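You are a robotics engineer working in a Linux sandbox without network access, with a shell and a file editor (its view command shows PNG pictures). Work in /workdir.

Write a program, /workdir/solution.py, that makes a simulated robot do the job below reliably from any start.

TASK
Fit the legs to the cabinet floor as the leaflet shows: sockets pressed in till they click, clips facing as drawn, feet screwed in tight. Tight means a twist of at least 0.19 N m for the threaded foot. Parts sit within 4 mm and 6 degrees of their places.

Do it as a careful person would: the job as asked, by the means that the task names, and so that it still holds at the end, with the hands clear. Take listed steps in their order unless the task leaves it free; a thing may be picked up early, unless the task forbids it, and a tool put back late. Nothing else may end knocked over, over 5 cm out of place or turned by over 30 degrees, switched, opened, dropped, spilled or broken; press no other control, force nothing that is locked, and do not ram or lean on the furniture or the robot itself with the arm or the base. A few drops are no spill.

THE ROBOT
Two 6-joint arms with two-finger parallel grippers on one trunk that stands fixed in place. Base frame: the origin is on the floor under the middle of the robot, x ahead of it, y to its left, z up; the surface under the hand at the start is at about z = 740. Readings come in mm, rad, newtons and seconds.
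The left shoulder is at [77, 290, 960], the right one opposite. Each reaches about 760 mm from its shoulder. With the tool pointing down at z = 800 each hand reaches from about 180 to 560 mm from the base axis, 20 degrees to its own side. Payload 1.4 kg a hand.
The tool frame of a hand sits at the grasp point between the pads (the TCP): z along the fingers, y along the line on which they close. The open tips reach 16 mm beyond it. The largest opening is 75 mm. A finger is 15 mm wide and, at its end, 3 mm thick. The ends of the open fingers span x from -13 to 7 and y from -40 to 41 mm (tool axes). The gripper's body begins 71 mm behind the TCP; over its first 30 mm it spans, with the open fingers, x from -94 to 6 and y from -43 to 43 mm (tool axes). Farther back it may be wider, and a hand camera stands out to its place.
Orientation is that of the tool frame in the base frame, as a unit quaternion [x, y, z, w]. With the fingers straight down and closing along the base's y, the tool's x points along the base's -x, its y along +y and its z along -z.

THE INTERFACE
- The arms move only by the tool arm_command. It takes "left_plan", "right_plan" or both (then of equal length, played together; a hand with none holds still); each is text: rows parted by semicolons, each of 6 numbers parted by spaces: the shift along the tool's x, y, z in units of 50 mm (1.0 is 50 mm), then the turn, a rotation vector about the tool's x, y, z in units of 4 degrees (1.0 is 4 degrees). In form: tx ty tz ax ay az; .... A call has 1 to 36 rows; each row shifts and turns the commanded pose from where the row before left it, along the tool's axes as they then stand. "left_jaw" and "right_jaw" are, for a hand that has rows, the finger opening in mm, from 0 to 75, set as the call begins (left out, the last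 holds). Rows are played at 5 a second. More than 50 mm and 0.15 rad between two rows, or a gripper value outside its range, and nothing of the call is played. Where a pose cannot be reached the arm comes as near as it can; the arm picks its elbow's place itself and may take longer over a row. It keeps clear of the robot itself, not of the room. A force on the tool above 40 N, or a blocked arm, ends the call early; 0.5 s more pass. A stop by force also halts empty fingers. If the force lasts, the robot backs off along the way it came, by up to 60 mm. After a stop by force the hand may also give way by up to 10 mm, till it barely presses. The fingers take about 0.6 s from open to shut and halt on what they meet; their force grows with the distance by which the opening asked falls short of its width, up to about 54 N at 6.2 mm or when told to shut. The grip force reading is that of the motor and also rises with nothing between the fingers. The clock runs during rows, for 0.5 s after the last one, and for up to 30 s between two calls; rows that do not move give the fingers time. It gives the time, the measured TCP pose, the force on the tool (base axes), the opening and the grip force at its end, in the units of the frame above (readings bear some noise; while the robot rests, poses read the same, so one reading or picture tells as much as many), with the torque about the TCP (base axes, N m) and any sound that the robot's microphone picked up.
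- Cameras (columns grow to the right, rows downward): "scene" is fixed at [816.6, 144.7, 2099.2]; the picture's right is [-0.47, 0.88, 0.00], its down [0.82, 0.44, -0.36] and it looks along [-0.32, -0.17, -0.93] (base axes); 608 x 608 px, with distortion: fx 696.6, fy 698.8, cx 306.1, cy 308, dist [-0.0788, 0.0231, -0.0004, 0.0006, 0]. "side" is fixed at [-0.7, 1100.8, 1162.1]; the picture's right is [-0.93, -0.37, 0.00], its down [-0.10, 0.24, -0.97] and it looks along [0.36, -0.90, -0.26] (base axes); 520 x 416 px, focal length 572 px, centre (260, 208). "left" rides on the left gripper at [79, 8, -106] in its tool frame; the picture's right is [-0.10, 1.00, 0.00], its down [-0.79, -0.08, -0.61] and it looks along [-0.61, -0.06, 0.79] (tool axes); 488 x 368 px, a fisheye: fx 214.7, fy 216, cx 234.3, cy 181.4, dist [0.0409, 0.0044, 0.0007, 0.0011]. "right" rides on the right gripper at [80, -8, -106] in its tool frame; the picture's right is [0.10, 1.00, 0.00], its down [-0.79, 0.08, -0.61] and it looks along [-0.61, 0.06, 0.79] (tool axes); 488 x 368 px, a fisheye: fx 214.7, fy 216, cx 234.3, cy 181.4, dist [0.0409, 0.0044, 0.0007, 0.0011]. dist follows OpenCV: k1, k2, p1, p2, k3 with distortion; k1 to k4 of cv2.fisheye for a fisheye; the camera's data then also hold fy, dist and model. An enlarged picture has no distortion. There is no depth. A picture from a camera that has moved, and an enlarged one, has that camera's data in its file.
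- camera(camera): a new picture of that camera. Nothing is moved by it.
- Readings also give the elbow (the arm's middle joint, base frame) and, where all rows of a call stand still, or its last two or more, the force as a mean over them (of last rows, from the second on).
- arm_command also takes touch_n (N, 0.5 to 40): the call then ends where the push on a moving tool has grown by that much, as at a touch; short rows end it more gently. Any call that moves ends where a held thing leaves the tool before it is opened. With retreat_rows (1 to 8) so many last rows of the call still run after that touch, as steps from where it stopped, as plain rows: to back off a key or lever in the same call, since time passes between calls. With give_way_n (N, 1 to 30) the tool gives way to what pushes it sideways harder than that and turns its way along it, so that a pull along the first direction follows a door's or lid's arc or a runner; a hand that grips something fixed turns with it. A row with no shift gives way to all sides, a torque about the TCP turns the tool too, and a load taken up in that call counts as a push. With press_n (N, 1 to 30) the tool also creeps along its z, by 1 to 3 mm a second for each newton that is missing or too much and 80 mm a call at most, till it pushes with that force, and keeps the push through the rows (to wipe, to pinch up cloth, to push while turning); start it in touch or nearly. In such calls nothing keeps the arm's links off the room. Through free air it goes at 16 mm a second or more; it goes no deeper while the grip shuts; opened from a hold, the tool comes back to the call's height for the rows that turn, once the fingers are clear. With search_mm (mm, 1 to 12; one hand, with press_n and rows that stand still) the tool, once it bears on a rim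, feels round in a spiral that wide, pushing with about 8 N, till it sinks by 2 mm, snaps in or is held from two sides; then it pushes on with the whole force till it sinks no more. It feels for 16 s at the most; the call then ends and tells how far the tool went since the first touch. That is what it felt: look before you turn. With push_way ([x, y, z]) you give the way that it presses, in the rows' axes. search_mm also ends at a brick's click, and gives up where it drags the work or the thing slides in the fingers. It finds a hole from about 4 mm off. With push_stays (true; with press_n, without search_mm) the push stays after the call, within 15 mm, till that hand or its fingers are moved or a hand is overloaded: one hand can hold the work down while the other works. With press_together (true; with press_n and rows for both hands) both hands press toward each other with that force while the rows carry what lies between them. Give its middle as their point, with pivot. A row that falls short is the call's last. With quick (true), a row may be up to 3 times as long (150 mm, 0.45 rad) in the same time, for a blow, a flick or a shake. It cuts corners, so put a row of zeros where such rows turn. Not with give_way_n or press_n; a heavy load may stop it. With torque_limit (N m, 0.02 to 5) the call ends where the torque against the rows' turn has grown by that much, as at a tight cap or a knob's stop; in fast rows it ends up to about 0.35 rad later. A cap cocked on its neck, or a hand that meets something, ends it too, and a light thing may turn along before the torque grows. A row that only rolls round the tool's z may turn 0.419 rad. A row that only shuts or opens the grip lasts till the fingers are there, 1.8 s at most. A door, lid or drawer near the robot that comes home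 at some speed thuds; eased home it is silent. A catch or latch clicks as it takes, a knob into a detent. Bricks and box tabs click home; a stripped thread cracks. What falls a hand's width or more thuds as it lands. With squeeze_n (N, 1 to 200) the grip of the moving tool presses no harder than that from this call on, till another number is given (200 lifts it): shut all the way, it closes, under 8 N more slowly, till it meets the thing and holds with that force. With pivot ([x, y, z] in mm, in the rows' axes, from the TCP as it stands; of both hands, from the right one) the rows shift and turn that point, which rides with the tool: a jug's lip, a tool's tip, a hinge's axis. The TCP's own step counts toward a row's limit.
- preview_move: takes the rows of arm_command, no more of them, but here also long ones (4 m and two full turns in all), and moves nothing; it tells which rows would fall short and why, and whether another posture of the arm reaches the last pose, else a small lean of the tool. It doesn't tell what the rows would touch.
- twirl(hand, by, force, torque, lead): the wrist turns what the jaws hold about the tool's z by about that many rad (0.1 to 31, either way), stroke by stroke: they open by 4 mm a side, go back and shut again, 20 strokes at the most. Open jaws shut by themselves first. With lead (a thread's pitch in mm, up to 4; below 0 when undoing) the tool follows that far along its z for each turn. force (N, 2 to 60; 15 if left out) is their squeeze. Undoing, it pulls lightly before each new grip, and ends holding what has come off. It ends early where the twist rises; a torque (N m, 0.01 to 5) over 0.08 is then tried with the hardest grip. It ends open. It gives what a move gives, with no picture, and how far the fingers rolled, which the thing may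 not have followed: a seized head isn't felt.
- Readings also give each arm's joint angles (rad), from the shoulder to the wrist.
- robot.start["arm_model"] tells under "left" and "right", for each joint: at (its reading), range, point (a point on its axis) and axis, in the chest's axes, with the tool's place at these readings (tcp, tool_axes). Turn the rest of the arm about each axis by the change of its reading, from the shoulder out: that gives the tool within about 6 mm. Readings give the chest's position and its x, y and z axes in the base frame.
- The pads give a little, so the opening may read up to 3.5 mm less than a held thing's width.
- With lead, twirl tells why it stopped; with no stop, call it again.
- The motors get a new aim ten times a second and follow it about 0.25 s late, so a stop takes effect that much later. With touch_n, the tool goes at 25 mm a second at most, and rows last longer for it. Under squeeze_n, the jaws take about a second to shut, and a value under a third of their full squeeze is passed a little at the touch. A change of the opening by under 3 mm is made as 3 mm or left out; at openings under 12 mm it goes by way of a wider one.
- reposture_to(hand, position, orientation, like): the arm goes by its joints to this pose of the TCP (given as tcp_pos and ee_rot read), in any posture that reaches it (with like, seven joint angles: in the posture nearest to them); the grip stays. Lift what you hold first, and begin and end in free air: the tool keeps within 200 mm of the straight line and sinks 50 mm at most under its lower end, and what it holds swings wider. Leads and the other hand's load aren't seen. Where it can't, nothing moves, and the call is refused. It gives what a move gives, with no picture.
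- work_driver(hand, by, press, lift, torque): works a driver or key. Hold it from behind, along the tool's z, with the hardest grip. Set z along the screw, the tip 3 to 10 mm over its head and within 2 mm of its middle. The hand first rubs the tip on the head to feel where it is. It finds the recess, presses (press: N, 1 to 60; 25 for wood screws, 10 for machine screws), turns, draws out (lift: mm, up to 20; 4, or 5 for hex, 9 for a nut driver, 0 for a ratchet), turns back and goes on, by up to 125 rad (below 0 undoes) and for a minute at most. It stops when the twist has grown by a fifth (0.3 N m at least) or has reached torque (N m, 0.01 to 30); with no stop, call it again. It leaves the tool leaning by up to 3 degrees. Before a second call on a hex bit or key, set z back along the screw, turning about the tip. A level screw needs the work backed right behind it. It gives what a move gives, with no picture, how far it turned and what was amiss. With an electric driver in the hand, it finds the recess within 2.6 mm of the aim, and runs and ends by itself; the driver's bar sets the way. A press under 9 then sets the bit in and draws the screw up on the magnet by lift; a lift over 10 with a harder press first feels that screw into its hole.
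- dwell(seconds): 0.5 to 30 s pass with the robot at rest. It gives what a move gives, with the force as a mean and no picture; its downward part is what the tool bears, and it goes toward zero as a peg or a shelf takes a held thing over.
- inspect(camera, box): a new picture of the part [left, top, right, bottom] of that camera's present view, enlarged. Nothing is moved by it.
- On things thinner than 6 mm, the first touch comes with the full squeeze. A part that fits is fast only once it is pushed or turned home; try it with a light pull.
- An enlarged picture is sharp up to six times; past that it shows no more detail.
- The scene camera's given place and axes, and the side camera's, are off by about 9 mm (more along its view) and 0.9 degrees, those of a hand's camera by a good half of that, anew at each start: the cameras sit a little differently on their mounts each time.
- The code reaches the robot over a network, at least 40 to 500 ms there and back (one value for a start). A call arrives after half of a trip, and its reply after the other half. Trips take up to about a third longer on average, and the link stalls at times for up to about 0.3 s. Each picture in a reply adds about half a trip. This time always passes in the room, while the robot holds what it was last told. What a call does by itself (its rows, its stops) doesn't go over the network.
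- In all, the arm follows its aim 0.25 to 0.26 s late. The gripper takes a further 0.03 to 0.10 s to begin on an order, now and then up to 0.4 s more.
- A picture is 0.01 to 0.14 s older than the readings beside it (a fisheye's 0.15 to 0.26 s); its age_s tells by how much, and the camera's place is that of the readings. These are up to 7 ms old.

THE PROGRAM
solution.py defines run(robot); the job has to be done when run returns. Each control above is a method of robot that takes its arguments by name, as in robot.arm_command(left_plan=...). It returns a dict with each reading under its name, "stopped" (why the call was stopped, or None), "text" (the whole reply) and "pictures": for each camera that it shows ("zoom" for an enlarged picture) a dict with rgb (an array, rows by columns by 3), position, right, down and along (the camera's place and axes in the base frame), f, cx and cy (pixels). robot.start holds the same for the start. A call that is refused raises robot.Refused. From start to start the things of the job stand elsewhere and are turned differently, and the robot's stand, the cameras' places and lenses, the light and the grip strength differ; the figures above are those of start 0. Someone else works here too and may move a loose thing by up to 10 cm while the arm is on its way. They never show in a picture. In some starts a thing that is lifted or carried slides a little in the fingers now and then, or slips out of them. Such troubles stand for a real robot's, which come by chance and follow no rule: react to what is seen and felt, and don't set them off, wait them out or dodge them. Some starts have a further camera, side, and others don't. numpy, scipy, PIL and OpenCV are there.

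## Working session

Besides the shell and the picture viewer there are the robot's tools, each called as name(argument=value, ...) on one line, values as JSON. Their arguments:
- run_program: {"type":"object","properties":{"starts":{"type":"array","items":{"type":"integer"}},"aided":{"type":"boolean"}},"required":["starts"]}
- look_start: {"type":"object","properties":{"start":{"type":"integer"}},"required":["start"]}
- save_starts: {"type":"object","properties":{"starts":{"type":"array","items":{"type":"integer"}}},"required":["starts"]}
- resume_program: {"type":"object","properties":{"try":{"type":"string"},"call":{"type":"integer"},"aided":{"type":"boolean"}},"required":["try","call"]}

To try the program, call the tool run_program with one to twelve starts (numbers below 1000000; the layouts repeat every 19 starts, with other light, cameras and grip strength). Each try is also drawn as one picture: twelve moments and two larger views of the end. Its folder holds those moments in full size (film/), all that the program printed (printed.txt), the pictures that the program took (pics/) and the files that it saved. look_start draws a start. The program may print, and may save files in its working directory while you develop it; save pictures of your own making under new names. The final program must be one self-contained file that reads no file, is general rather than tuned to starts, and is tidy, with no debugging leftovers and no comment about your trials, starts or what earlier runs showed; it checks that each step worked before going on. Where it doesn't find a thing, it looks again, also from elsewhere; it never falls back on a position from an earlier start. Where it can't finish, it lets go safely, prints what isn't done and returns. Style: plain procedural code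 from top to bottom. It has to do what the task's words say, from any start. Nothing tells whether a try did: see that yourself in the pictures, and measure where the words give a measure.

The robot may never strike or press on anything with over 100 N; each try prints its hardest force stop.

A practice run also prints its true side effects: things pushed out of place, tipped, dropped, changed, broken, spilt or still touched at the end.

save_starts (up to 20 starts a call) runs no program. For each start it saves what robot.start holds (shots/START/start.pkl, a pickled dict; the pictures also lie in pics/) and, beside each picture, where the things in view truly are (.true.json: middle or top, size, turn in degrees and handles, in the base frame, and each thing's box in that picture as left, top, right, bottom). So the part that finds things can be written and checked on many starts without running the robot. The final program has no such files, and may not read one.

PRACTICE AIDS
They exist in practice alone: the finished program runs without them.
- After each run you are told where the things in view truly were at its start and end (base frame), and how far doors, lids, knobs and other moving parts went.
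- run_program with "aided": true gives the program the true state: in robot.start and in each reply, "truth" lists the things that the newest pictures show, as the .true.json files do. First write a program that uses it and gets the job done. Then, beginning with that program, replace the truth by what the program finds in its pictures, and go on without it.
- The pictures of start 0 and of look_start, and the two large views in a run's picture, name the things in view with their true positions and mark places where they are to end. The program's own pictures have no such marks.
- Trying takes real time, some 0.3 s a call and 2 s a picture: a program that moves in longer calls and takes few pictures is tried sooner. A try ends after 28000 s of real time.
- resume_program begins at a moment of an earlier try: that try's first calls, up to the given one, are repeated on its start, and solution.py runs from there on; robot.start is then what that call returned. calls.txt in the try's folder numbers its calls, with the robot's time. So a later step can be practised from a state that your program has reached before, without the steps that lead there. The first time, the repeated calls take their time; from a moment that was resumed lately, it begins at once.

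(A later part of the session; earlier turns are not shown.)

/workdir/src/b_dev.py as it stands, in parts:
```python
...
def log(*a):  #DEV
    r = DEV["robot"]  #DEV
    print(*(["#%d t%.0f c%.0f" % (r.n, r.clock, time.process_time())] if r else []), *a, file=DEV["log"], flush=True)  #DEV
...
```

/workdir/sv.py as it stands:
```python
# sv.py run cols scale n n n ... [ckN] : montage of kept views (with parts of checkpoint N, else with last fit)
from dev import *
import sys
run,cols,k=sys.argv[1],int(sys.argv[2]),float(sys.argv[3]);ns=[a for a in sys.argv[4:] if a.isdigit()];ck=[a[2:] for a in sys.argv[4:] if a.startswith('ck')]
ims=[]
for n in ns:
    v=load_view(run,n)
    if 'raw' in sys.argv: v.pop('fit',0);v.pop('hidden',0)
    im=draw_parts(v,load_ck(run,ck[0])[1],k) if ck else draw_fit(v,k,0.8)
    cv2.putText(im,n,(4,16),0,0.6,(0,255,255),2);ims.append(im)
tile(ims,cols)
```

```bash
cd /workdir && cat src/e_locate.py; grep -n "def fit_edges" -A48 src/c_fit.py; python3 sv.py 058_start186 3 0.9 12 14 18 20 22 24
```

```text
def find_floor(view):
    """The floor's rough pose in the frame in which the view is placed, from the white panel and its green edge."""
    step = 4.0
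    x, y = np.meshgrid(np.arange(-300, 900, step), np.arange(-650, 650, step), indexing="ij")
    rgb = np.log(sample(view["rgb"], project(view, np.dstack([x, y, np.full(x.shape, FLOOR_Z)]))).astype(np.float32) + 40)
    white, green = rgb[..., 2], np.clip(rgb[..., 1] - rgb[..., 0], -0.1, 0.3)
    u, v = np.meshgrid(*[step * np.arange(-70, 71)] * 2, indexing="ij")
    best = (-np.inf,)
    for yaw in np.radians(np.arange(-30, 31, 1.5)):
        a, b = np.abs(u * np.cos(yaw) + v * np.sin(yaw)), v * np.cos(yaw) - u * np.sin(yaw)
        out = np.maximum(a - FLOOR_X, np.maximum(b - FLOOR_Y + GREEN, -b - FLOOR_Y))
        inside, outside = (out < 0) & (out > -16), (out > 0) & (out < 16)
        stripe = (a < FLOOR_X) & (b > FLOOR_Y - GREEN) & (b < FLOOR_Y)
        merit = (cv2.filter2D(white, -1, inside / inside.sum() - outside / outside.sum())
                 + cv2.filter2D(green, -1, stripe / stripe.sum() - inside / inside.sum()))
        i = merit.argmax()
        best = max(best, (merit.flat[i], yaw, x.flat[i], y.flat[i]))
    return frame(turn(best[1] * UP), [best[2], best[3], 0])

def locate(view, holes, doubt, sweep=0.0, about=np.eye(4)):
    """Corrects a camera's pose by the floor's and the board's edges in its picture.

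    The doubt is that of a nudge of the frame `about` that rides with the camera; sweep is a turn to search over.
    Gives the edge points matched, those in sight and the nudge's information matrix.
    """
    pivot = view["T"] @ about
    edges = bench_edges(view["T"][:3, 3], holes)
    place = lambda x: pivot @ np.linalg.inv(pivot @ nudge(x))
    starts = [np.zeros(6)]
    if sweep:
        P, way, layer = (e[::2] for e in edges)
        uv, n, _ = edge_pixels(view, P, way)
        step = 4 / view["f"][0]
        across = np.arange(-sweep, sweep + 1e-6, step)
        turns = np.array([(a, b, c) for a in across for b in across for c in np.linspace(-0.6, 0.6, 5) * sweep])
        uv = to_pixels(view, moved(np.linalg.inv(view["T"]), P) @ turn(turns))
        drop = (sample(layers(view), uv - 4 * n) - sample(layers(view), uv + 4 * n))[:, np.arange(len(P)), layer]
        merit = np.sum(np.clip(drop, -0.3, 0.3) * in_sight(view, uv), 1)
        for _ in range(5):
            best = turns[merit.argmax()]
            starts.append(gap(pivot, view["T"] @ frame(turn(best)) @ about))
            merit[np.linalg.norm(turns - best, axis=1) < 2.5 * step] = -1e9
    ways = [(14, 10, 8, 6, 4, 3, 2, 2)] if sweep else [(9, 6, 4, 3, 2, 2), (4, 3, 2, 2)]
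    x, matched, seen, H = max((fit_edges([view], lambda eye: edges, place, doubt, reaches, x) for x in starts for reaches in ways),
                              key=lambda fit: fit[1])
    fit_edges([view], lambda eye: edges, place, doubt, (2,), x)  #DEV
    view["T"] = pivot @ nudge(x) @ np.linalg.inv(about)
    return matched, seen, H - np.diag(1 / np.asarray(doubt) ** 2)
95:def fit_edges(views, edges_of, place, doubt, reaches, x=None, blur=0.0):
96-    """Fits the pose place(x) of a shape to the pictures, with x drawn toward 0 by its doubt.
97-
98-    edges_of(eye) gives the shape's edges in its own frame; reaches are the search widths in pixels of each round;
99-    blur is how many pixels the whole outline may seem swollen or shrunk.
100-    Gives x, the number of edge points matched, the number in sight, and the information matrix of x.
101-    """
102-    doubt = np.asarray(doubt, float)
103-    x = np.append(np.zeros(len(doubt)) if x is None else x, 0.0)
104-    prior = np.diag(np.append(1 / doubt ** 2, 1))
105-    for reach in reaches:
106-        T = place(x[:-1])
107-        slopes = [(place(x[:-1] + e) - T) / e.sum() for e in np.diag(1e-3 * doubt)]
108-        found = []
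109-        for view in views:
110-            P, way, layer = edges_of(moved(np.linalg.inv(T), view["T"][:3, 3]))
111-            uv, n, G = edge_pixels(view, moved(T, P), way @ T[:3, :3].T)
112-            ok = in_sight(view, uv)
113-            if ok.any():
114-                uv = uv + blur * x[-1] * n
115-                offset, height = find_drops(layers(view), layer[ok], uv[ok], n[ok], reach, 0.06)
116-                J = np.stack([np.sum(G[ok] * moved(S, P[ok]), 1) for S in slopes], 1)
117-                found.append(np.column_stack([offset, height, J, np.full(len(J), blur)]))
118-                view["fit"] = (uv[ok], n[ok], offset, height)  #DEV
119-        if not found:
120-            return x[:-1], 0, 0, prior[:-1, :-1]
121-        found = np.vstack(found)
122-        offset, height, J = found[:, 0], found[:, 1], found[:, 2:]
123-        scale = max(0.45 * reach, 0.9)
124-        d = np.zeros(len(x))
125-        for s in (2 * scale, 1.4 * scale, scale, scale):
126-            w = np.minimum(height / 0.2, 1) * np.maximum(0, 1 - ((offset - J @ d) / s) ** 2) ** 2 / scale ** 2
127-            H = J.T @ (J * w[:, None]) + prior
128-            d = np.linalg.solve(H, J.T @ (w * offset) - prior @ x)
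129-        x = x + d
130-    DEV["swell"] = blur * x[-1]  #DEV
131-    return x[:-1], int(np.sum((height > 0) & (np.abs(offset - J @ d) < scale))), len(offset), H[:-1, :-1]
```

View /workdir/v/m.png

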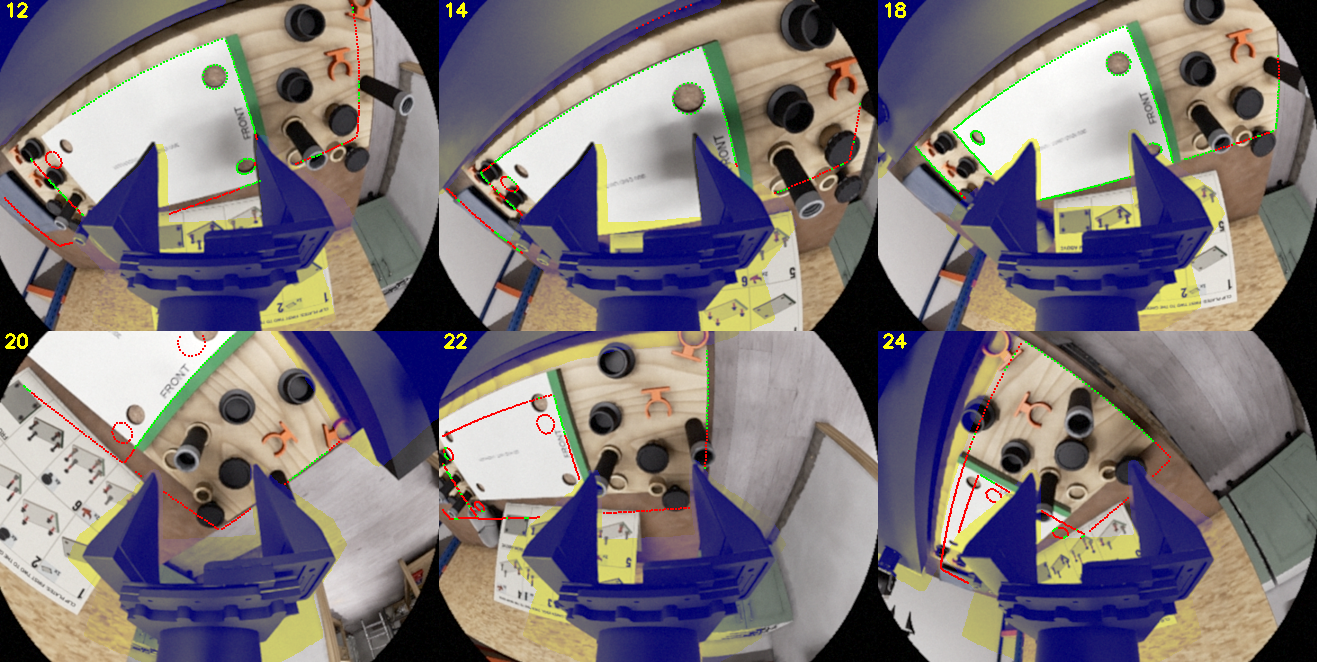

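```bash
cd /workdir && cat > an63.py <<'E'
import re,glob,numpy as np
R=[];A=[]
for f in sorted(sum([glob.glob('runs/%s*/log.txt'%a) for a in('041','052','054','057','058')],[])):
    L=open(f).read().split('\n');looks=[];seats=[]
    for l in L:
        m=re.search(r'#(\d+) .* look (\d+)/(\d+) \((.*?)\)',l)
        if m: looks.append((int(m[1]),int(m[2]),int(m[3]),np.array(m[4].replace('|','').split(),float)))
        if ' seat (' in l: seats.append(len(looks))
    for s in seats[:2]:
        R.append((min(x[1]/x[2] for x in looks[s-2:s+1]),f[5:17],' '.join('%d/%d'%x[1:3] for x in looks[s-2:s+6]),np.linalg.norm(looks[s-2][3][:3]),np.linalg.norm(looks[s-2][3][3:])))
    if f[5:8] in('054','058') and '186' not in f: A+=[(x[1]/max(x[2],1),x[2],f[5:17],x[0]) for x in looks]
R.sort()
for r in R[:10]: print('%.2f'%r[0],r[1],r[2],'%.0f mm %.1f deg'%r[3:])
print(len(R),'first corr mm',np.percentile([r[3] for r in R],[50,90,100]),'deg',np.percentile([r[4] for r in R],[50,90,100]))
a=np.array([x[:2] for x in A]);print(len(a),np.histogram(a[a[:,1]>90,0],[0,.2,.3,.4,.45,.5,.6,.7,.8,1.01])[0],'few seen',(a[:,1]<=90).sum())
print([(round(x[0],2),*x[1:]) for x in A if x[0]<0.55 and x[1]>90][:20])
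E
python3 an63.py
```

```text
0.43 054_start136 172/398 106/230 345/365 245/265 352/396 242/253 415/456 309/371 44 mm 9.4 deg
0.45 058_start186 171/376 162/311 358/390 75/224 74/391 67/392 42/228 357/405 17 mm 9.5 deg
0.52 058_start179 222/427 246/337 364/398 228/246 403/456 282/335 214/227 366/418 31 mm 6.7 deg
0.59 054_start134 353/415 243/414 395/499 268/279 419/528 359/419 209/231 274/289 28 mm 8.8 deg
0.63 041_start58/ 332/390 248/392 445/489 253/264 389/483 315/354 192/220 283/299 15 mm 8.5 deg
0.68 052_start122 373/425 260/380 369/409 220/240 356/415 279/342 219/235 355/412 29 mm 4.0 deg
0.69 057_start165 426/504 276/401 412/517 233/268 422/496 271/475 173/211 442/483 33 mm 4.7 deg
0.72 054_start147 360/408 290/405 391/473 278/289 416/527 323/373 222/249 240/245 16 mm 5.3 deg
0.73 041_start60/ 337/395 256/353 356/399 239/251 403/441 298/342 215/240 249/251 18 mm 7.9 deg
0.73 058_start179 366/418 260/358 350/404 246/261 420/468 305/368 227/251 196/258 30 mm 3.3 deg
108 first corr mm [19.17576589 31.02389038 45.69660819] deg [3.74833296 6.36377495 9.54253635]
3926 [   1    4    5   10    3   23   98  243 3368] few seen 171
[(0.55, 128, '054_start134', 945), (0.43, 398, '054_start136', 29), (0.46, 230, '054_start136', 31), (0.51, 121, '054_start136', 1103), (0.42, 107, '054_start136', 1105), (0.31, 225, '054_start140', 547), (0.17, 139, '054_start140', 559), (0.44, 112, '054_start145', 1424), (0.43, 266, '054_start146', 1403), (0.55, 122, '054_start147', 1122), (0.53, 121, '054_start149', 1516), (0.5, 101, '054_start150', 1491), (0.45, 91, '054_start151', 972), (0.43, 100, '054_start151', 997), (0.37, 95, '054_start151', 999), (0.49, 98, '054_start151', 1303), (0.45, 207, '058_start173', 1276), (0.54, 175, '058_start173', 1520), (0.42, 257, '058_start176', 1077), (0.41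, 212, '058_start176', 1079)]
```

```bash
cd /workdir; ls; wc -l src/*; cat dev.json
```

```text
an1.py
an10.py
an11.py
an12.py
an13.py
an14.py
an15.py
an16.py
an17.py
an18.py
an19.py
an2.py
an20.py
an21.py
an22.py
an23.py
an24.py
an25.py
an26.py
an27.py
an28.py
an29.py
an3.py
an30.py
an31.py
an32.py
an33.py
an34.py
an35.py
an36.py
an37.py
an38.py
an39.py
an4.py
an40.py
an41.py
an42.py
an43.py
an44.py
an45.py
an46.py
an47.py
an48.py
an49.py
an5.py
an50.py
an51.py
an52.py
an53.py
an54.py
an55.py
an56.py
an57.py
an58.py
an59.py
an6.py
an60.py
an61.py
an62.py
an63.py
an7.py
an8.py
an9.py
build.py
cal.pkl
cl.py
ct.py
cu.py
dev.bak
dev.json
dev.py
ed.py
exp_batch.py
exp_calib.py
exp_common.py
exp_ladder057.py
exp_old.py
exp_rub044.py
fl.py
kv.py
lg.sh
mem.log
mem.py
mont.py
o_clips_048.py
o_clips_052.py
o_clips_face047.py
o_clips_sweep049.py
old_locate.py
pics
rb.py
runs
seg.sh
shots
so.py
solution.py
src
src_old_ctx10
src_old_ctx11
src_old_ctx16
src_old_ctx2
src_old_ctx3
src_old_ctx4
src_old_ctx5
src_old_ctx6
src_old_ctx7
src_old_ctx8
src_old_ctx9
start0
sv.py
t1.py
t2.py
t3.py
t4.py
t5.py
t6.py
t7.py
tight.py
tr.py
v
watch.sh
x1.py
x10.py
x11.py
x12.py
x2.py
x3.py
x4.py
x5.py
x6.py
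x7.py
x8.py
x9.py
xcommon.py
xl.sh
   102 src/a_kin.py
    56 src/b_cam.py
    32 src/b_dev.py
   131 src/c_fit.py
   108 src/d_shapes.py
    49 src/e_locate.py
    83 src/f_arm.py
   102 src/g_move.py
    69 src/h_look.py
   199 src/i_find.py
   204 src/j_plan.py
    74 src/k_travel.py
   111 src/l_survey.py
   217 src/m_handle.py
   127 src/n_screw.py
   242 src/o_clips.py
   109 src/y_run.py
    50 src/z_dev.py
  2065 total
{"until":99,"tmax":5000}
```

```bash
cd /workdir; cat src/n_screw.py
```

```text
GRIP_Z = 888.0
# A foot goes in by so many mm, in a little under so many degrees.
THREAD, RUN_DOWN = 12.0, 1150.0
# The strokes that tighten it: which way from straight outward and how far the leg is leant, and the share of the push aside.
TIGHTENING = [(0, 5.3, 0.4), (90, 5.3, 0.3), (-90, 5.3, 1.0), (0, 5.3, 0.8), (90, 5.3, 0.6), (-90, 5.3, 1.2), (0, 0, 0)]

def leaning(hole, way, by):
    """The move that leans a leg by so many degrees this way, about its root."""
    root = frame(p=[*hole, SEAT["tube"] + 11])
    return root @ frame(turn(np.radians(by) * np.cross(UP, way))) @ np.linalg.inv(root)

def plan_strokes(arms, parts, hole, most=16):
    """The arm, and the hand's poses in at most so many steps of 10 degrees, for the best clockwise stroke on a foot."""
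    best = (-np.inf, None, None)
    headings = np.arange(180, -181, -10)
    for arm in arms:
        solids = obstacles(arm, parts, [p for p in parts if p.get("hole") == hole and p["kind"] in ("tube", "foot")])
        for pitch in range(0, 46, 5):
            poses = pointing([*hole, GRIP_Z], headings, pitch)
            Q = joints_for(arm, raised(poses[:, None], np.array([-6, 40])))
            ok = (leeway(arm["chain"], Q).min(1) > 0.12) & (room_for(arm, Q[:, 0], hand_skin(75), solids) > 7)
            first = 0
            for i in range(len(ok)):
                if not ok[i]:
                    first = i + 1
                elif i > first and np.abs(Q[i, 0] - Q[i - 1, 0]).max() > 0.6:
                    first = i
                first = max(first, i - most)
                if i - first < 4:
                    continue
                merit = i - first - pitch / 4 - 0.2 * abs(Q[(first + i) // 2, 0, 5]) + (arm["side"] * hole[1] > 0) * 3
                if merit > best[0]:
                    best = (merit, arm, poses[first:i + 1])
    check(best[1], "no hand can turn a foot")
    return best[1:]

def twist_on(arm, reply):
    """The twist that the fingers bear about their own length."""
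    return -float(np.array(reply[arm["hand"] + "_torque"]) @ skeleton(arm["chain"], arm["q"])[0][:3, 2])

def grip_foot(arm):
    stay(arm, 1, 0, squeeze_n=200)
    check(abs(arm["width"] - 55) < 4, "a foot isn't rightly between the fingers")

def hardest_push(arm, Q):
    """The push straight down, in N, at which the soft joints have given so far that the arm would soon count as blocked."""
    give = np.sum(forward(arm["chain"], Q)[1][:, 2] ** 2 / STIFFNESS, 1).max() / 1000
    return min(36, 112 / give)

def tighten(arm, parts, hole):
    """Twists a seated foot tight. Its tube would spin along, so it is pressed down and leant against its socket's wall.

    Each stroke pushes as hard as the arm will, if only till it counts as blocked. The softer the arm, the more it
    pushes aside as well; a stiff one would pry the socket out.
    """
    poses = plan_strokes([arm], parts, hole, 4)[1]
    most = hardest_push(arm, joints_for(arm, poses))
    outward = unit(np.r_[hole - moved(arm["stand"], arm["chain"]["point"][0])[:2], 0])
    twists = []
    for heading, lean, share in TIGHTENING:
        way = turn(np.radians(heading) * UP) @ outward
        aside, Q = share * (40 - most) / 4.5 * way, joints_for(arm, leaning(hole, way, lean) @ poses)
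        straight(arm, poses[0], step=44, wait=2)
        grip_foot(arm)
        play(arm, Q[:1], step=10, push=aside - min(0.9 * most, 24) * UP)
        rep(arm, "lean")  #DEV
        if arm["aim"] is None:
            most *= 0.85
        else:
            twists.append(twist_on(arm, play(arm, Q[1:], step=44, push=aside - 33 * UP)))
            rep(arm, " tight %d %.1f %.0f %.2f" % (heading, aside @ way, most, twists[-1]))  #DEV
        relieve(arm)
        stay(arm, 1, 75)
        leg_state(hole, "twisted")  #DEV
    check(len(twists) > 3, "a foot can't be twisted tight")

def foot_height(arm, parts, foot):
    """How far a foot is seen to stand over the place where it is screwed in fully."""
    home = frame(p=[*foot["hole"], SEAT["foot"] - THREAD])
    for rise in (40, 55, 70):
        straight(arm, raised(true_pose(arm), GRIP_Z + rise - true_pose(arm)[2, 3]), step=20, wait=3)
        views = hiding([look(arm, parts)], [p for p in parts if p.get("hole") != foot["hole"]])
        fits = [fit_edges(views, part_edges("foot"), lambda x: frame(p=x) @ raised(home, z), [1.5, 1.5, 4], (8, 6, 4, 3, 2, 2), None, 0.4) + (z,)
                for z in (0, 6, 12)]
        x, matched, seen, _, z = max(fits, key=lambda fit: fit[1] / (fit[2] + 10))
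        log("  foot", x, z, matched, seen)  #DEV
        if matched > 0.45 * seen + 10:
            return z + x[2]
    check(False, "a foot isn't seen on its leg")

def come_to_foot(arms, arm, parts, pose):
    park(arms, parts, arm)
    travel(arm, parts, joints_for(arm, raised(pose, 40)), 3, 75)
    look(arm, parts)
    settle(arm, raised(pose, 34), within=2)
    check(sink(arm, pose, 3) < 12, "the fingers met something beside a foot")

def screw(arms, parts, foot):
    """Runs a foot down in strokes and tightens it."""
    hole = foot["hole"]
    arm, poses = plan_strokes(arms, parts, hole)
    log("strokes", hole, arm["hand"], len(poses), "pitch %.0f" % np.degrees(np.arccos(min(1, -poses[0][2, 2]))))  #DEV
    come_to_foot(arms, arm, parts, poses[0])
    Q = joints_for(arm, poses)
    at, push = 0, min(18, 0.85 * hardest_push(arm, Q))
    while foot.setdefault("turned", 0) < RUN_DOWN:
        go(arm, Q[at::-1], step=44, wait=1)
        grip_foot(arm)
        reply = play(arm, Q[[0, *range(min(len(Q), int((RUN_DOWN - foot["turned"]) / 10) + 2))]], step=44, wait=1, push=-push * UP)
        push *= 0.85 if arm["aim"] is None else 1
        check(push > 8, "a foot can't be turned")
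        at = np.abs(Q - (arm["q"] if arm["aim"] is None else arm["goal"])).max(1).argmin()
        foot["turned"] += 10 * at
        rep(arm, "turn %.2f" % twist_on(arm, reply))  #DEV
        leg_state(hole, "turn")  #DEV
        relieve(arm)
        stay(arm, 1, 75)
    half = len(Q) // 2
    go(arm, Q[np.linspace(at, half, abs(at - half) + 1).astype(int)], step=44)
    foot["turned"] -= 300
    tighten(arm, parts, hole)
    above = foot_height(arm, parts, foot)
    foot["turned"] -= 90 * max(above, 0)
    check(above < 3, "a foot isn't screwed in fully")
    foot.update(T=raised(foot["T"], -THREAD), tight=True)
    leg_state(hole, "tight")  #DEV
```

```bash
cd /workdir; cat src/a_kin.py src/b_cam.py src/b_dev.py src/c_fit.py
```

```text
import itertools

import cv2
import numpy as np
from scipy.spatial import ConvexHull
from scipy.spatial.transform import Rotation as Rot

UP = np.array([0.0, 0.0, 1.0])

def frame(R=np.eye(3), p=(0, 0, 0)):
    T = np.zeros(np.broadcast_shapes(np.shape(R)[:-2], np.shape(p)[:-1]) + (4, 4))
    T[..., :3, :3] = R
    T[..., :3, 3] = p
    T[..., 3, 3] = 1
    return T

def turn(v):
    v = np.array(v, float)
    return Rot.from_rotvec(v.reshape(-1, 3)).as_matrix().reshape(v.shape + (3,))

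def turn_of(R):
    return Rot.from_matrix(np.reshape(R, (-1, 3, 3))).as_rotvec().reshape(np.shape(R)[:-1])

def unit(v):
    return v / (np.linalg.norm(v, axis=-1, keepdims=True) + 1e-12)

def moved(T, P):
    P = np.asarray(P, float)
    return P @ np.swapaxes(T[..., :3, :3], -1, -2) + (T[..., None, :3, 3] if P.ndim > 1 else T[..., :3, 3])

def nudge(x):
    return frame(turn(x[..., 3:]), x[..., :3])

def gap(A, B):
    """The nudge, in A's axes, that takes frame A to frame B."""
    D = np.linalg.inv(A) @ B
    return np.concatenate([D[..., :3, 3], turn_of(D[..., :3, :3])], -1)

def raised(T, by):
    return frame(p=np.multiply.outer(by, UP)) @ T

def drawn_back(T, by):
    return T @ frame(p=np.multiply.outer(by, -UP))

def read_chain(start, hand):
    model = start["arm_model"][hand]
    used = [i for i, a in enumerate(model["axis"]) if np.linalg.norm(a) > 0.5]
    origin = np.round(np.array(start["chest position"], float))
    axis, point = unit(np.array(model["axis"], float)[used]), np.array(model["point"])[used] + origin
    twist = np.zeros((6, 4, 4))
    twist[:, :3, :3] = np.cross(np.eye(3), axis[:, None])
    twist[:, :3, 3] = np.cross(point, axis)
    axes = Rot.from_matrix(np.array(model["tool_axes"], float).T).as_matrix()
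    chain = {"used": used, "at": np.array(model["at"])[used], "range": np.array(model["range"])[used],
             "point": point, "axis": axis, "twist": twist, "tool": frame(axes, np.array(model["tcp"]) + origin)}
    return dict(chain, upright=skeleton(chain, np.zeros(6)))

def skeleton(chain, q):
    """The tool's pose, and the axis of each joint with a point on it."""
    d = (q - chain["at"])[..., None, None]
    links = np.eye(4) + np.sin(d) * chain["twist"] + (1 - np.cos(d)) * (chain["twist"] @ chain["twist"])
    for i in range(1, 6):
        links[..., i, :, :] = links[..., i - 1, :, :] @ links[..., i, :, :]
    axes = (links[..., :3, :3] @ chain["axis"][..., None])[..., 0]
    points = (links[..., :3, :3] @ chain["point"][..., None])[..., 0] + links[..., :3, 3]
    return links[..., 5, :, :] @ chain["tool"], axes, points

def forward(chain, q):
    """The tool's pose and its Jacobian in the base's axes."""
    T, axes, points = skeleton(chain, q)
    return T, np.swapaxes(np.concatenate([np.cross(axes, T[..., None, :3, 3] - points), axes], -1), -1, -2)

def solve_joints(chain, goal):
    """Closed-form joint angles of an arm with a turning base, three parallel hinges and two wrist joints."""
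    T, axes, points = chain["upright"]
    base, shoulder, elbow, hinge = points[:4]
    wrist = np.array([points[5, 0], base[1], points[5, 2]])
    x, y, z = np.moveaxis(moved(goal @ np.linalg.inv(T), wrist) - base, -1, 0)
    heading = np.arctan2(y, x)
    M = turn(np.multiply.outer(-heading, UP)) @ goal[..., :3, :3] @ T[:3, :3].T
    s = np.sign(axes[4, 0])
    slant = np.arctan2(s * M[..., 0, 1], s * M[..., 2, 1]) % (2 * np.pi)
    last, fore, upper = wrist[2] - hinge[2], (hinge - elbow)[[0, 2]], elbow[2] - shoulder[2]
    out = np.hypot(x, y) + base[0] - shoulder[0] - last * np.sin(slant)
    up = z + base[2] - shoulder[2] - last * np.cos(slant)
    length = np.hypot(*fore)
    bend = np.arccos(np.clip((out ** 2 + up ** 2 - upper ** 2 - length ** 2) / (2 * upper * length), -1, 1))
    q2 = np.arctan2(out, up) - np.arctan2(length * np.sin(bend), upper + length * np.cos(bend))
    q3 = bend - np.arctan2(*fore)
    return np.stack([heading * np.sign(axes[0, 2]), q2, q3, slant - q2 - q3, np.arccos(np.clip(M[..., 1, 1], -1, 1)),
                     np.arctan2(s * M[..., 1, 0], -s * M[..., 1, 2])], -1)

def inverse(chain, goal):
    """Joint angles for one pose or many, with the small skews of the true axes worked in."""
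    q = solve_joints(chain, goal)
    better = solve_joints(chain, goal @ np.linalg.inv(skeleton(chain, q)[0]) @ goal)
    return np.where(np.abs(better - q).max(-1, keepdims=True) < 0.05, better, q)

def leeway(chain, q):
    """How far the tightest joint is from its stop, or the arm from full stretch or fold; below 0 is out of reach."""
    stops = np.minimum(q - chain["range"][:, 0], chain["range"][:, 1] - q).min(-1)
    return np.minimum.reduce([stops, (q[..., 2] - 0.45) / 2, 3.3 + q[..., 1] - q[..., 2]])

def view_of(picture):
    R = np.array([picture["right"], picture["down"], picture["along"]], float).T
    f = float(picture["f"])
    return {"rgb": np.asarray(picture["rgb"]), "T": frame(Rot.from_matrix(R).as_matrix(), picture["position"]),
            "f": np.array([f, picture.get("fy") or f], float), "c": np.array([picture["cx"], picture["cy"]], float) - 0.5,
            "model": picture.get("model"), "dist": picture.get("dist")}

def to_pixels(view, P):
    """Points in the camera's own axes -> pixels."""
    x, y, z = P[..., 0], P[..., 1], P[..., 2]
    if view["model"] == "fisheye":
        k = view["dist"]
        r = np.hypot(x, y) + 1e-9
        t = np.arctan2(r, z)
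        t2 = t * t
        s = t * (1 + t2 * (k[0] + t2 * (k[1] + t2 * (k[2] + t2 * k[3])))) / r
        x, y = x * s, y * s
    else:
        z = np.maximum(z, 1.0)
        x, y = x / z, y / z
        if view["dist"] is not None:
            k1, k2, p1, p2, k3 = view["dist"]
            r2 = np.minimum(x * x + y * y, 2.0)
            s = 1 + r2 * (k1 + r2 * (k2 + r2 * k3))
            x, y = x * s + 2 * p1 * x * y + p2 * (r2 + 2 * x * x), y * s + p1 * (r2 + 2 * y * y) + 2 * p2 * x * y
    return np.stack([x, y], -1) * view["f"] + view["c"]

def project(view, P):
    return to_pixels(view, (np.asarray(P, float) - view["T"][:3, 3]) @ view["T"][:3, :3])

def rays(view, uv):
    """Pixels -> unit directions in the base frame."""
    xy = (np.asarray(uv, float) - view["c"]) / view["f"]
    if view["model"] == "fisheye":
        k = view["dist"]
        r = np.linalg.norm(xy, axis=-1, keepdims=True) + 1e-9
        t = r.copy()
        for _ in range(12):
            t2 = t * t
            t = r / (1 + t2 * (k[0] + t2 * (k[1] + t2 * (k[2] + t2 * k[3]))))
        d = np.concatenate([xy / r * np.sin(t), np.cos(t)], -1)
    else:
        d = np.concatenate([xy, np.ones_like(xy[..., :1])], -1)
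        for _ in range(8 if view["dist"] is not None else 0):
            d[..., :2] += (uv - to_pixels(view, d)) / view["f"]
        d /= np.linalg.norm(d, axis=-1, keepdims=True)
    return d @ view["T"][:3, :3].T

def on_level(view, uv, z):
    d, o = rays(view, uv), view["T"][:3, 3]
    return o + d * ((z - o[2]) / np.minimum(d[..., 2:], -1e-3))

def sample(image, uv):
    uv = np.asarray(uv, np.float32)
    return cv2.remap(image, uv[..., 0], uv[..., 1], cv2.INTER_LINEAR, borderMode=cv2.BORDER_REPLICATE)
import pickle, time, os  #DEV
np.set_printoptions(suppress=True, precision=2, linewidth=200)  #DEV
KEPT, DEV = [], {"robot": None, "log": None, "centre": None}  #DEV
def keep(view):  #DEV
    view["n"] = getattr(DEV["robot"], "n", 0)  #DEV
    KEPT.append(view)  #DEV
def log(*a):  #DEV
    r = DEV["robot"]  #DEV
    print(*(["#%d t%.0f c%.0f" % (r.n, r.clock, time.process_time())] if r else []), *a, file=DEV["log"], flush=True)  #DEV
def show(x): return "(%.1f %.1f %.1f | %.1f %.1f %.1f)" % (*x[:3], *np.degrees(x[3:]))  #DEV
def notes(r): return [l for l in r["text"].split("\n") if not l.startswith(("left_", "right_", "clock", "chest")) and "joints allow" not in l and not l.startswith(("stops so", "stopped in"))]  #DEV
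def rep(arm, tag=""):  #DEV
    r, h = arm["reply"], arm["hand"]  #DEV
    log(tag, h[0], true_pose(arm)[:3, 3].round(1), "F", r.get(h + "_mean force", r[h + "_wrist_force"]), "Q", r[h + "_torque"], "w", r[h + "_gripper_width"], (r["stopped"] or "")[28:110], notes(r) or "")  #DEV
def versus(part, tag="", fresh=False):  #DEV
    r = DEV["robot"]  #DEV
    if not r or not r.truth: return  #DEV
    if fresh: r.camera(camera="scene")  #DEV
    kind, T = part["kind"], part["T"]  #DEV
    mid = moved(T, [13 * (kind == "clip"), 0, HEIGHT[kind] / 2])  #DEV
    ts = [t for t in r.truth if kind in t["name"]]  #DEV
    if not ts: return log("   truth", tag, kind, "not seen")  #DEV
    t = min(ts, key=lambda t: np.linalg.norm(np.array(t["centre"]) - DEV["centre"] - mid))  #DEV
    yaw = np.degrees(np.arctan2(T[1, 0], T[0, 0])) + 90  #DEV
    log("   truth", tag, kind, np.array(t["centre"]) - DEV["centre"], "est-truth", (mid - t["centre"] + DEV["centre"]).round(1), "tilt %s/%.1f" % (t["tilt"], np.degrees(np.arccos(min(1, T[2, 2])))), "yaw %s" % t["yaw"] + ("/%.1f" % ((yaw + 180) % 360 - 180) if kind == "clip" else ""), t["foot_top_z"])  #DEV
def leg_state(hole, tag=""):  #DEV
    r = DEV["robot"]  #DEV
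    if not r or not r.truth: return  #DEV
    r.camera(camera="scene")  #DEV
    near = [t for t in r.truth if np.hypot(*(np.array(t["centre"]) - DEV["centre"])[:2] - hole) < 30]  #DEV
    axis = next((np.array(t["centre"][:2]) for t in near if "socket" in t["name"]), DEV["centre"][:2] + hole)  #DEV
    log("   LEG", tag, " ".join("%s(%d %d z%d t%d y%d)" % (t["name"].split()[-1][0], *(t["centre"][:2] - axis), t["foot_top_z"][0], t["tilt"], t["yaw"]) for t in sorted(near, key=lambda t: t["centre"][2]) if "socket" not in t["name"]))  #DEV

BLUE, GREY, ORANGE, DARK = range(4)

def layers(view):
    """Images in which the floor, the board, a clip and a black part stand above what lies round them."""
    if "layers" not in view:
        v = np.log(cv2.GaussianBlur(view["rgb"].astype(np.float32), (0, 0), 0.6) + 60)
        view["layers"] = np.dstack([v[..., 2], v[..., 1], v[..., 0] - 0.7 * v[..., 1] - 0.3 * v[..., 2], 1.2 * v[..., 2] - 2.2 * v[..., 0]])
    return view["layers"]

def in_sight(view, uv, margin=3):
    h, w = view["rgb"].shape[:2]
    ok = (uv[..., 0] > margin) & (uv[..., 0] < w - 1 - margin) & (uv[..., 1] > margin) & (uv[..., 1] < h - 1 - margin)
    if view["model"] == "fisheye":
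        ok &= np.linalg.norm((uv - view["c"]) / view["f"], axis=-1) < 1.13
    if "hidden" in view:
        ij = np.clip(np.round(uv), 0, [w - 1, h - 1]).astype(int)
        ok &= view["hidden"][ij[..., 1], ij[..., 0]] == 0
    return ok

def hull_order(V, eye):
    """Indices of a convex piece's corners that form its outline as seen from eye."""
    d = V - eye
    z = unit(unit(d).mean(0))
    x = unit(np.cross(z, np.eye(3)[np.abs(z).argmin()]))
    flat = np.stack([d @ x, d @ np.cross(z, x)], 1) / np.maximum(d @ z, 1e-3)[:, None]
    return cv2.convexHull((1000 * flat).astype(np.float32), returnPoints=False)[:, 0]

def sight_planes(V, eye):
    """Outline corners of a convex piece, and the outward normals of the planes from eye through its outline."""
    ring = V[hull_order(V, eye)]
    n = unit(np.cross(ring - eye, np.roll(ring, -1, 0) - eye))
    return ring, n * -np.sign(n @ (V.mean(0) - eye))[:, None]

def outline(pieces, eye, layer, step=1.5):
    """Edge points of the silhouette of several convex pieces: places, outward ways, layers."""
    cones = [sight_planes(V, eye) for V in pieces]
    points, ways = [], []
    for i, (ring, n) in enumerate(cones):
        side = np.roll(ring, -1, 0) - ring
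        seen = np.linalg.norm(np.cross(side, unit(ring - eye)), axis=1) + 1e-9
        ends = np.cumsum(seen)
        at = np.arange(step / 2, ends[-1], step)
        k = np.searchsorted(ends, at)
        P = ring[k] + side[k] * (1 - (ends[k] - at) / seen[k])[:, None]
        free = np.ones(len(P), bool)
        for j, (_, m) in enumerate(cones):
            if j != i:
                free &= ((P + 0.6 * n[k] - eye) @ m.T).max(1) > 0
        points.append(P[free])
        ways.append(n[k][free])
    P = np.vstack(points)
    return P, np.vstack(ways), np.full(len(P), layer)

def paint(view, pieces, T=np.eye(4), grow=0):
    """Mask of the pixels that convex pieces cover."""
    mask = np.zeros(view["rgb"].shape[:2], np.uint8)
    for V in pieces:
        V = moved(T, V)
        if view["model"] != "fisheye" and ((V - view["T"][:3, 3]) @ view["T"][:3, 2]).max() < 5:
            continue
        ring = V[hull_order(V, view["T"][:3, 3])]
        t = np.arange(12 if len(ring) < 12 else 3)[None, :, None] / (12 if len(ring) < 12 else 3)
        P = ring[:, None] + t * (np.roll(ring, -1, 0) - ring)[:, None]
        uv = np.clip(project(view, P.reshape(-1, 3)), -8000, 8000)
        cv2.fillPoly(mask, [np.round(8 * uv).astype(np.int32)], 1, shift=3)
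    return cv2.dilate(mask, cv2.getStructuringElement(cv2.MORPH_ELLIPSE, (2 * grow + 1,) * 2)) if grow else mask

def edge_pixels(view, P, way):
    """Pixels of edge points, the edges' normals in the picture, and pixels along these per mm of the points."""
    uv = project(view, P)
    G = np.stack([project(view, P + e) - uv for e in 0.01 * np.eye(3)], 2) / 0.01
    t = np.einsum("nij,nj->ni", G, np.cross(way, P - view["T"][:3, 3]))
    n = unit(np.stack([t[:, 1], -t[:, 0]], 1))
    n *= np.sign(np.einsum("ni,nij,nj->n", n, G, way))[:, None]
    return uv, n, np.einsum("ni,nij->nj", n, G)

def find_drops(image, layer, uv, n, reach, least):
    """Along each normal, the offset and height of the best step down within reach."""
    steps = np.arange(-reach - 1.5, reach + 1.51, 0.5)
    t = np.stack([n[:, 1], -n[:, 0]], 1)
    at = uv[:, None] + steps[None, :, None] * n[:, None]
    rows = np.arange(len(uv))
    line = sum(sample(image, at + k * t[:, None])[rows, :, layer] for k in (-1, 0, 1)) / 3
    drop = line[:, :-4] - line[:, 4:]
    a, b, c = drop[:, :-2], drop[:, 1:-1], drop[:, 2:]
    merit = np.where((b >= a) & (b > c) & (b > least), np.abs(b) ** 0.7, 0) / (1 + (steps[3:-3] / reach) ** 2)
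    i = merit.argmax(1)
    sign = np.where(layer == DARK, -1, 1)[:, None]
    near = sign * np.exp(2 * sign * line[rows[:, None], i[:, None] + np.arange(7)])
    slope = np.maximum(near[:, :-1] - near[:, 1:], 0) ** 2 + 1e-12
    offset = steps[i + 3] + slope @ np.linspace(-1.25, 1.25, 6) / slope.sum(1)
    return offset, np.where(merit[rows, i] > 0, b[rows, i], 0)

def fit_edges(views, edges_of, place, doubt, reaches, x=None, blur=0.0):
    """Fits the pose place(x) of a shape to the pictures, with x drawn toward 0 by its doubt.

    edges_of(eye) gives the shape's edges in its own frame; reaches are the search widths in pixels of each round;
    blur is how many pixels the whole outline may seem swollen or shrunk.
    Gives x, the number of edge points matched, the number in sight, and the information matrix of x.
    """
    doubt = np.asarray(doubt, float)
    x = np.append(np.zeros(len(doubt)) if x is None else x, 0.0)
    prior = np.diag(np.append(1 / doubt ** 2, 1))
    for reach in reaches:
        T = place(x[:-1])
        slopes = [(place(x[:-1] + e) - T) / e.sum() for e in np.diag(1e-3 * doubt)]
        found = []
        for view in views:
            P, way, layer = edges_of(moved(np.linalg.inv(T), view["T"][:3, 3]))
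            uv, n, G = edge_pixels(view, moved(T, P), way @ T[:3, :3].T)
            ok = in_sight(view, uv)
            if ok.any():
                uv = uv + blur * x[-1] * n
                offset, height = find_drops(layers(view), layer[ok], uv[ok], n[ok], reach, 0.06)
                J = np.stack([np.sum(G[ok] * moved(S, P[ok]), 1) for S in slopes], 1)
                found.append(np.column_stack([offset, height, J, np.full(len(J), blur)]))
                view["fit"] = (uv[ok], n[ok], offset, height)  #DEV
        if not found:
            return x[:-1], 0, 0, prior[:-1, :-1]
        found = np.vstack(found)
        offset, height, J = found[:, 0], found[:, 1], found[:, 2:]
        scale = max(0.45 * reach, 0.9)
        d = np.zeros(len(x))
        for s in (2 * scale, 1.4 * scale, scale, scale):
            w = np.minimum(height / 0.2, 1) * np.maximum(0, 1 - ((offset - J @ d) / s) ** 2) ** 2 / scale ** 2
            H = J.T @ (J * w[:, None]) + prior
            d = np.linalg.solve(H, J.T @ (w * offset) - prior @ x)
        x = x + d
    DEV["swell"] = blur * x[-1]  #DEV
    return x[:-1], int(np.sum((height > 0) & (np.abs(offset - J @ d) < scale))), len(offset), H[:-1, :-1]
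```

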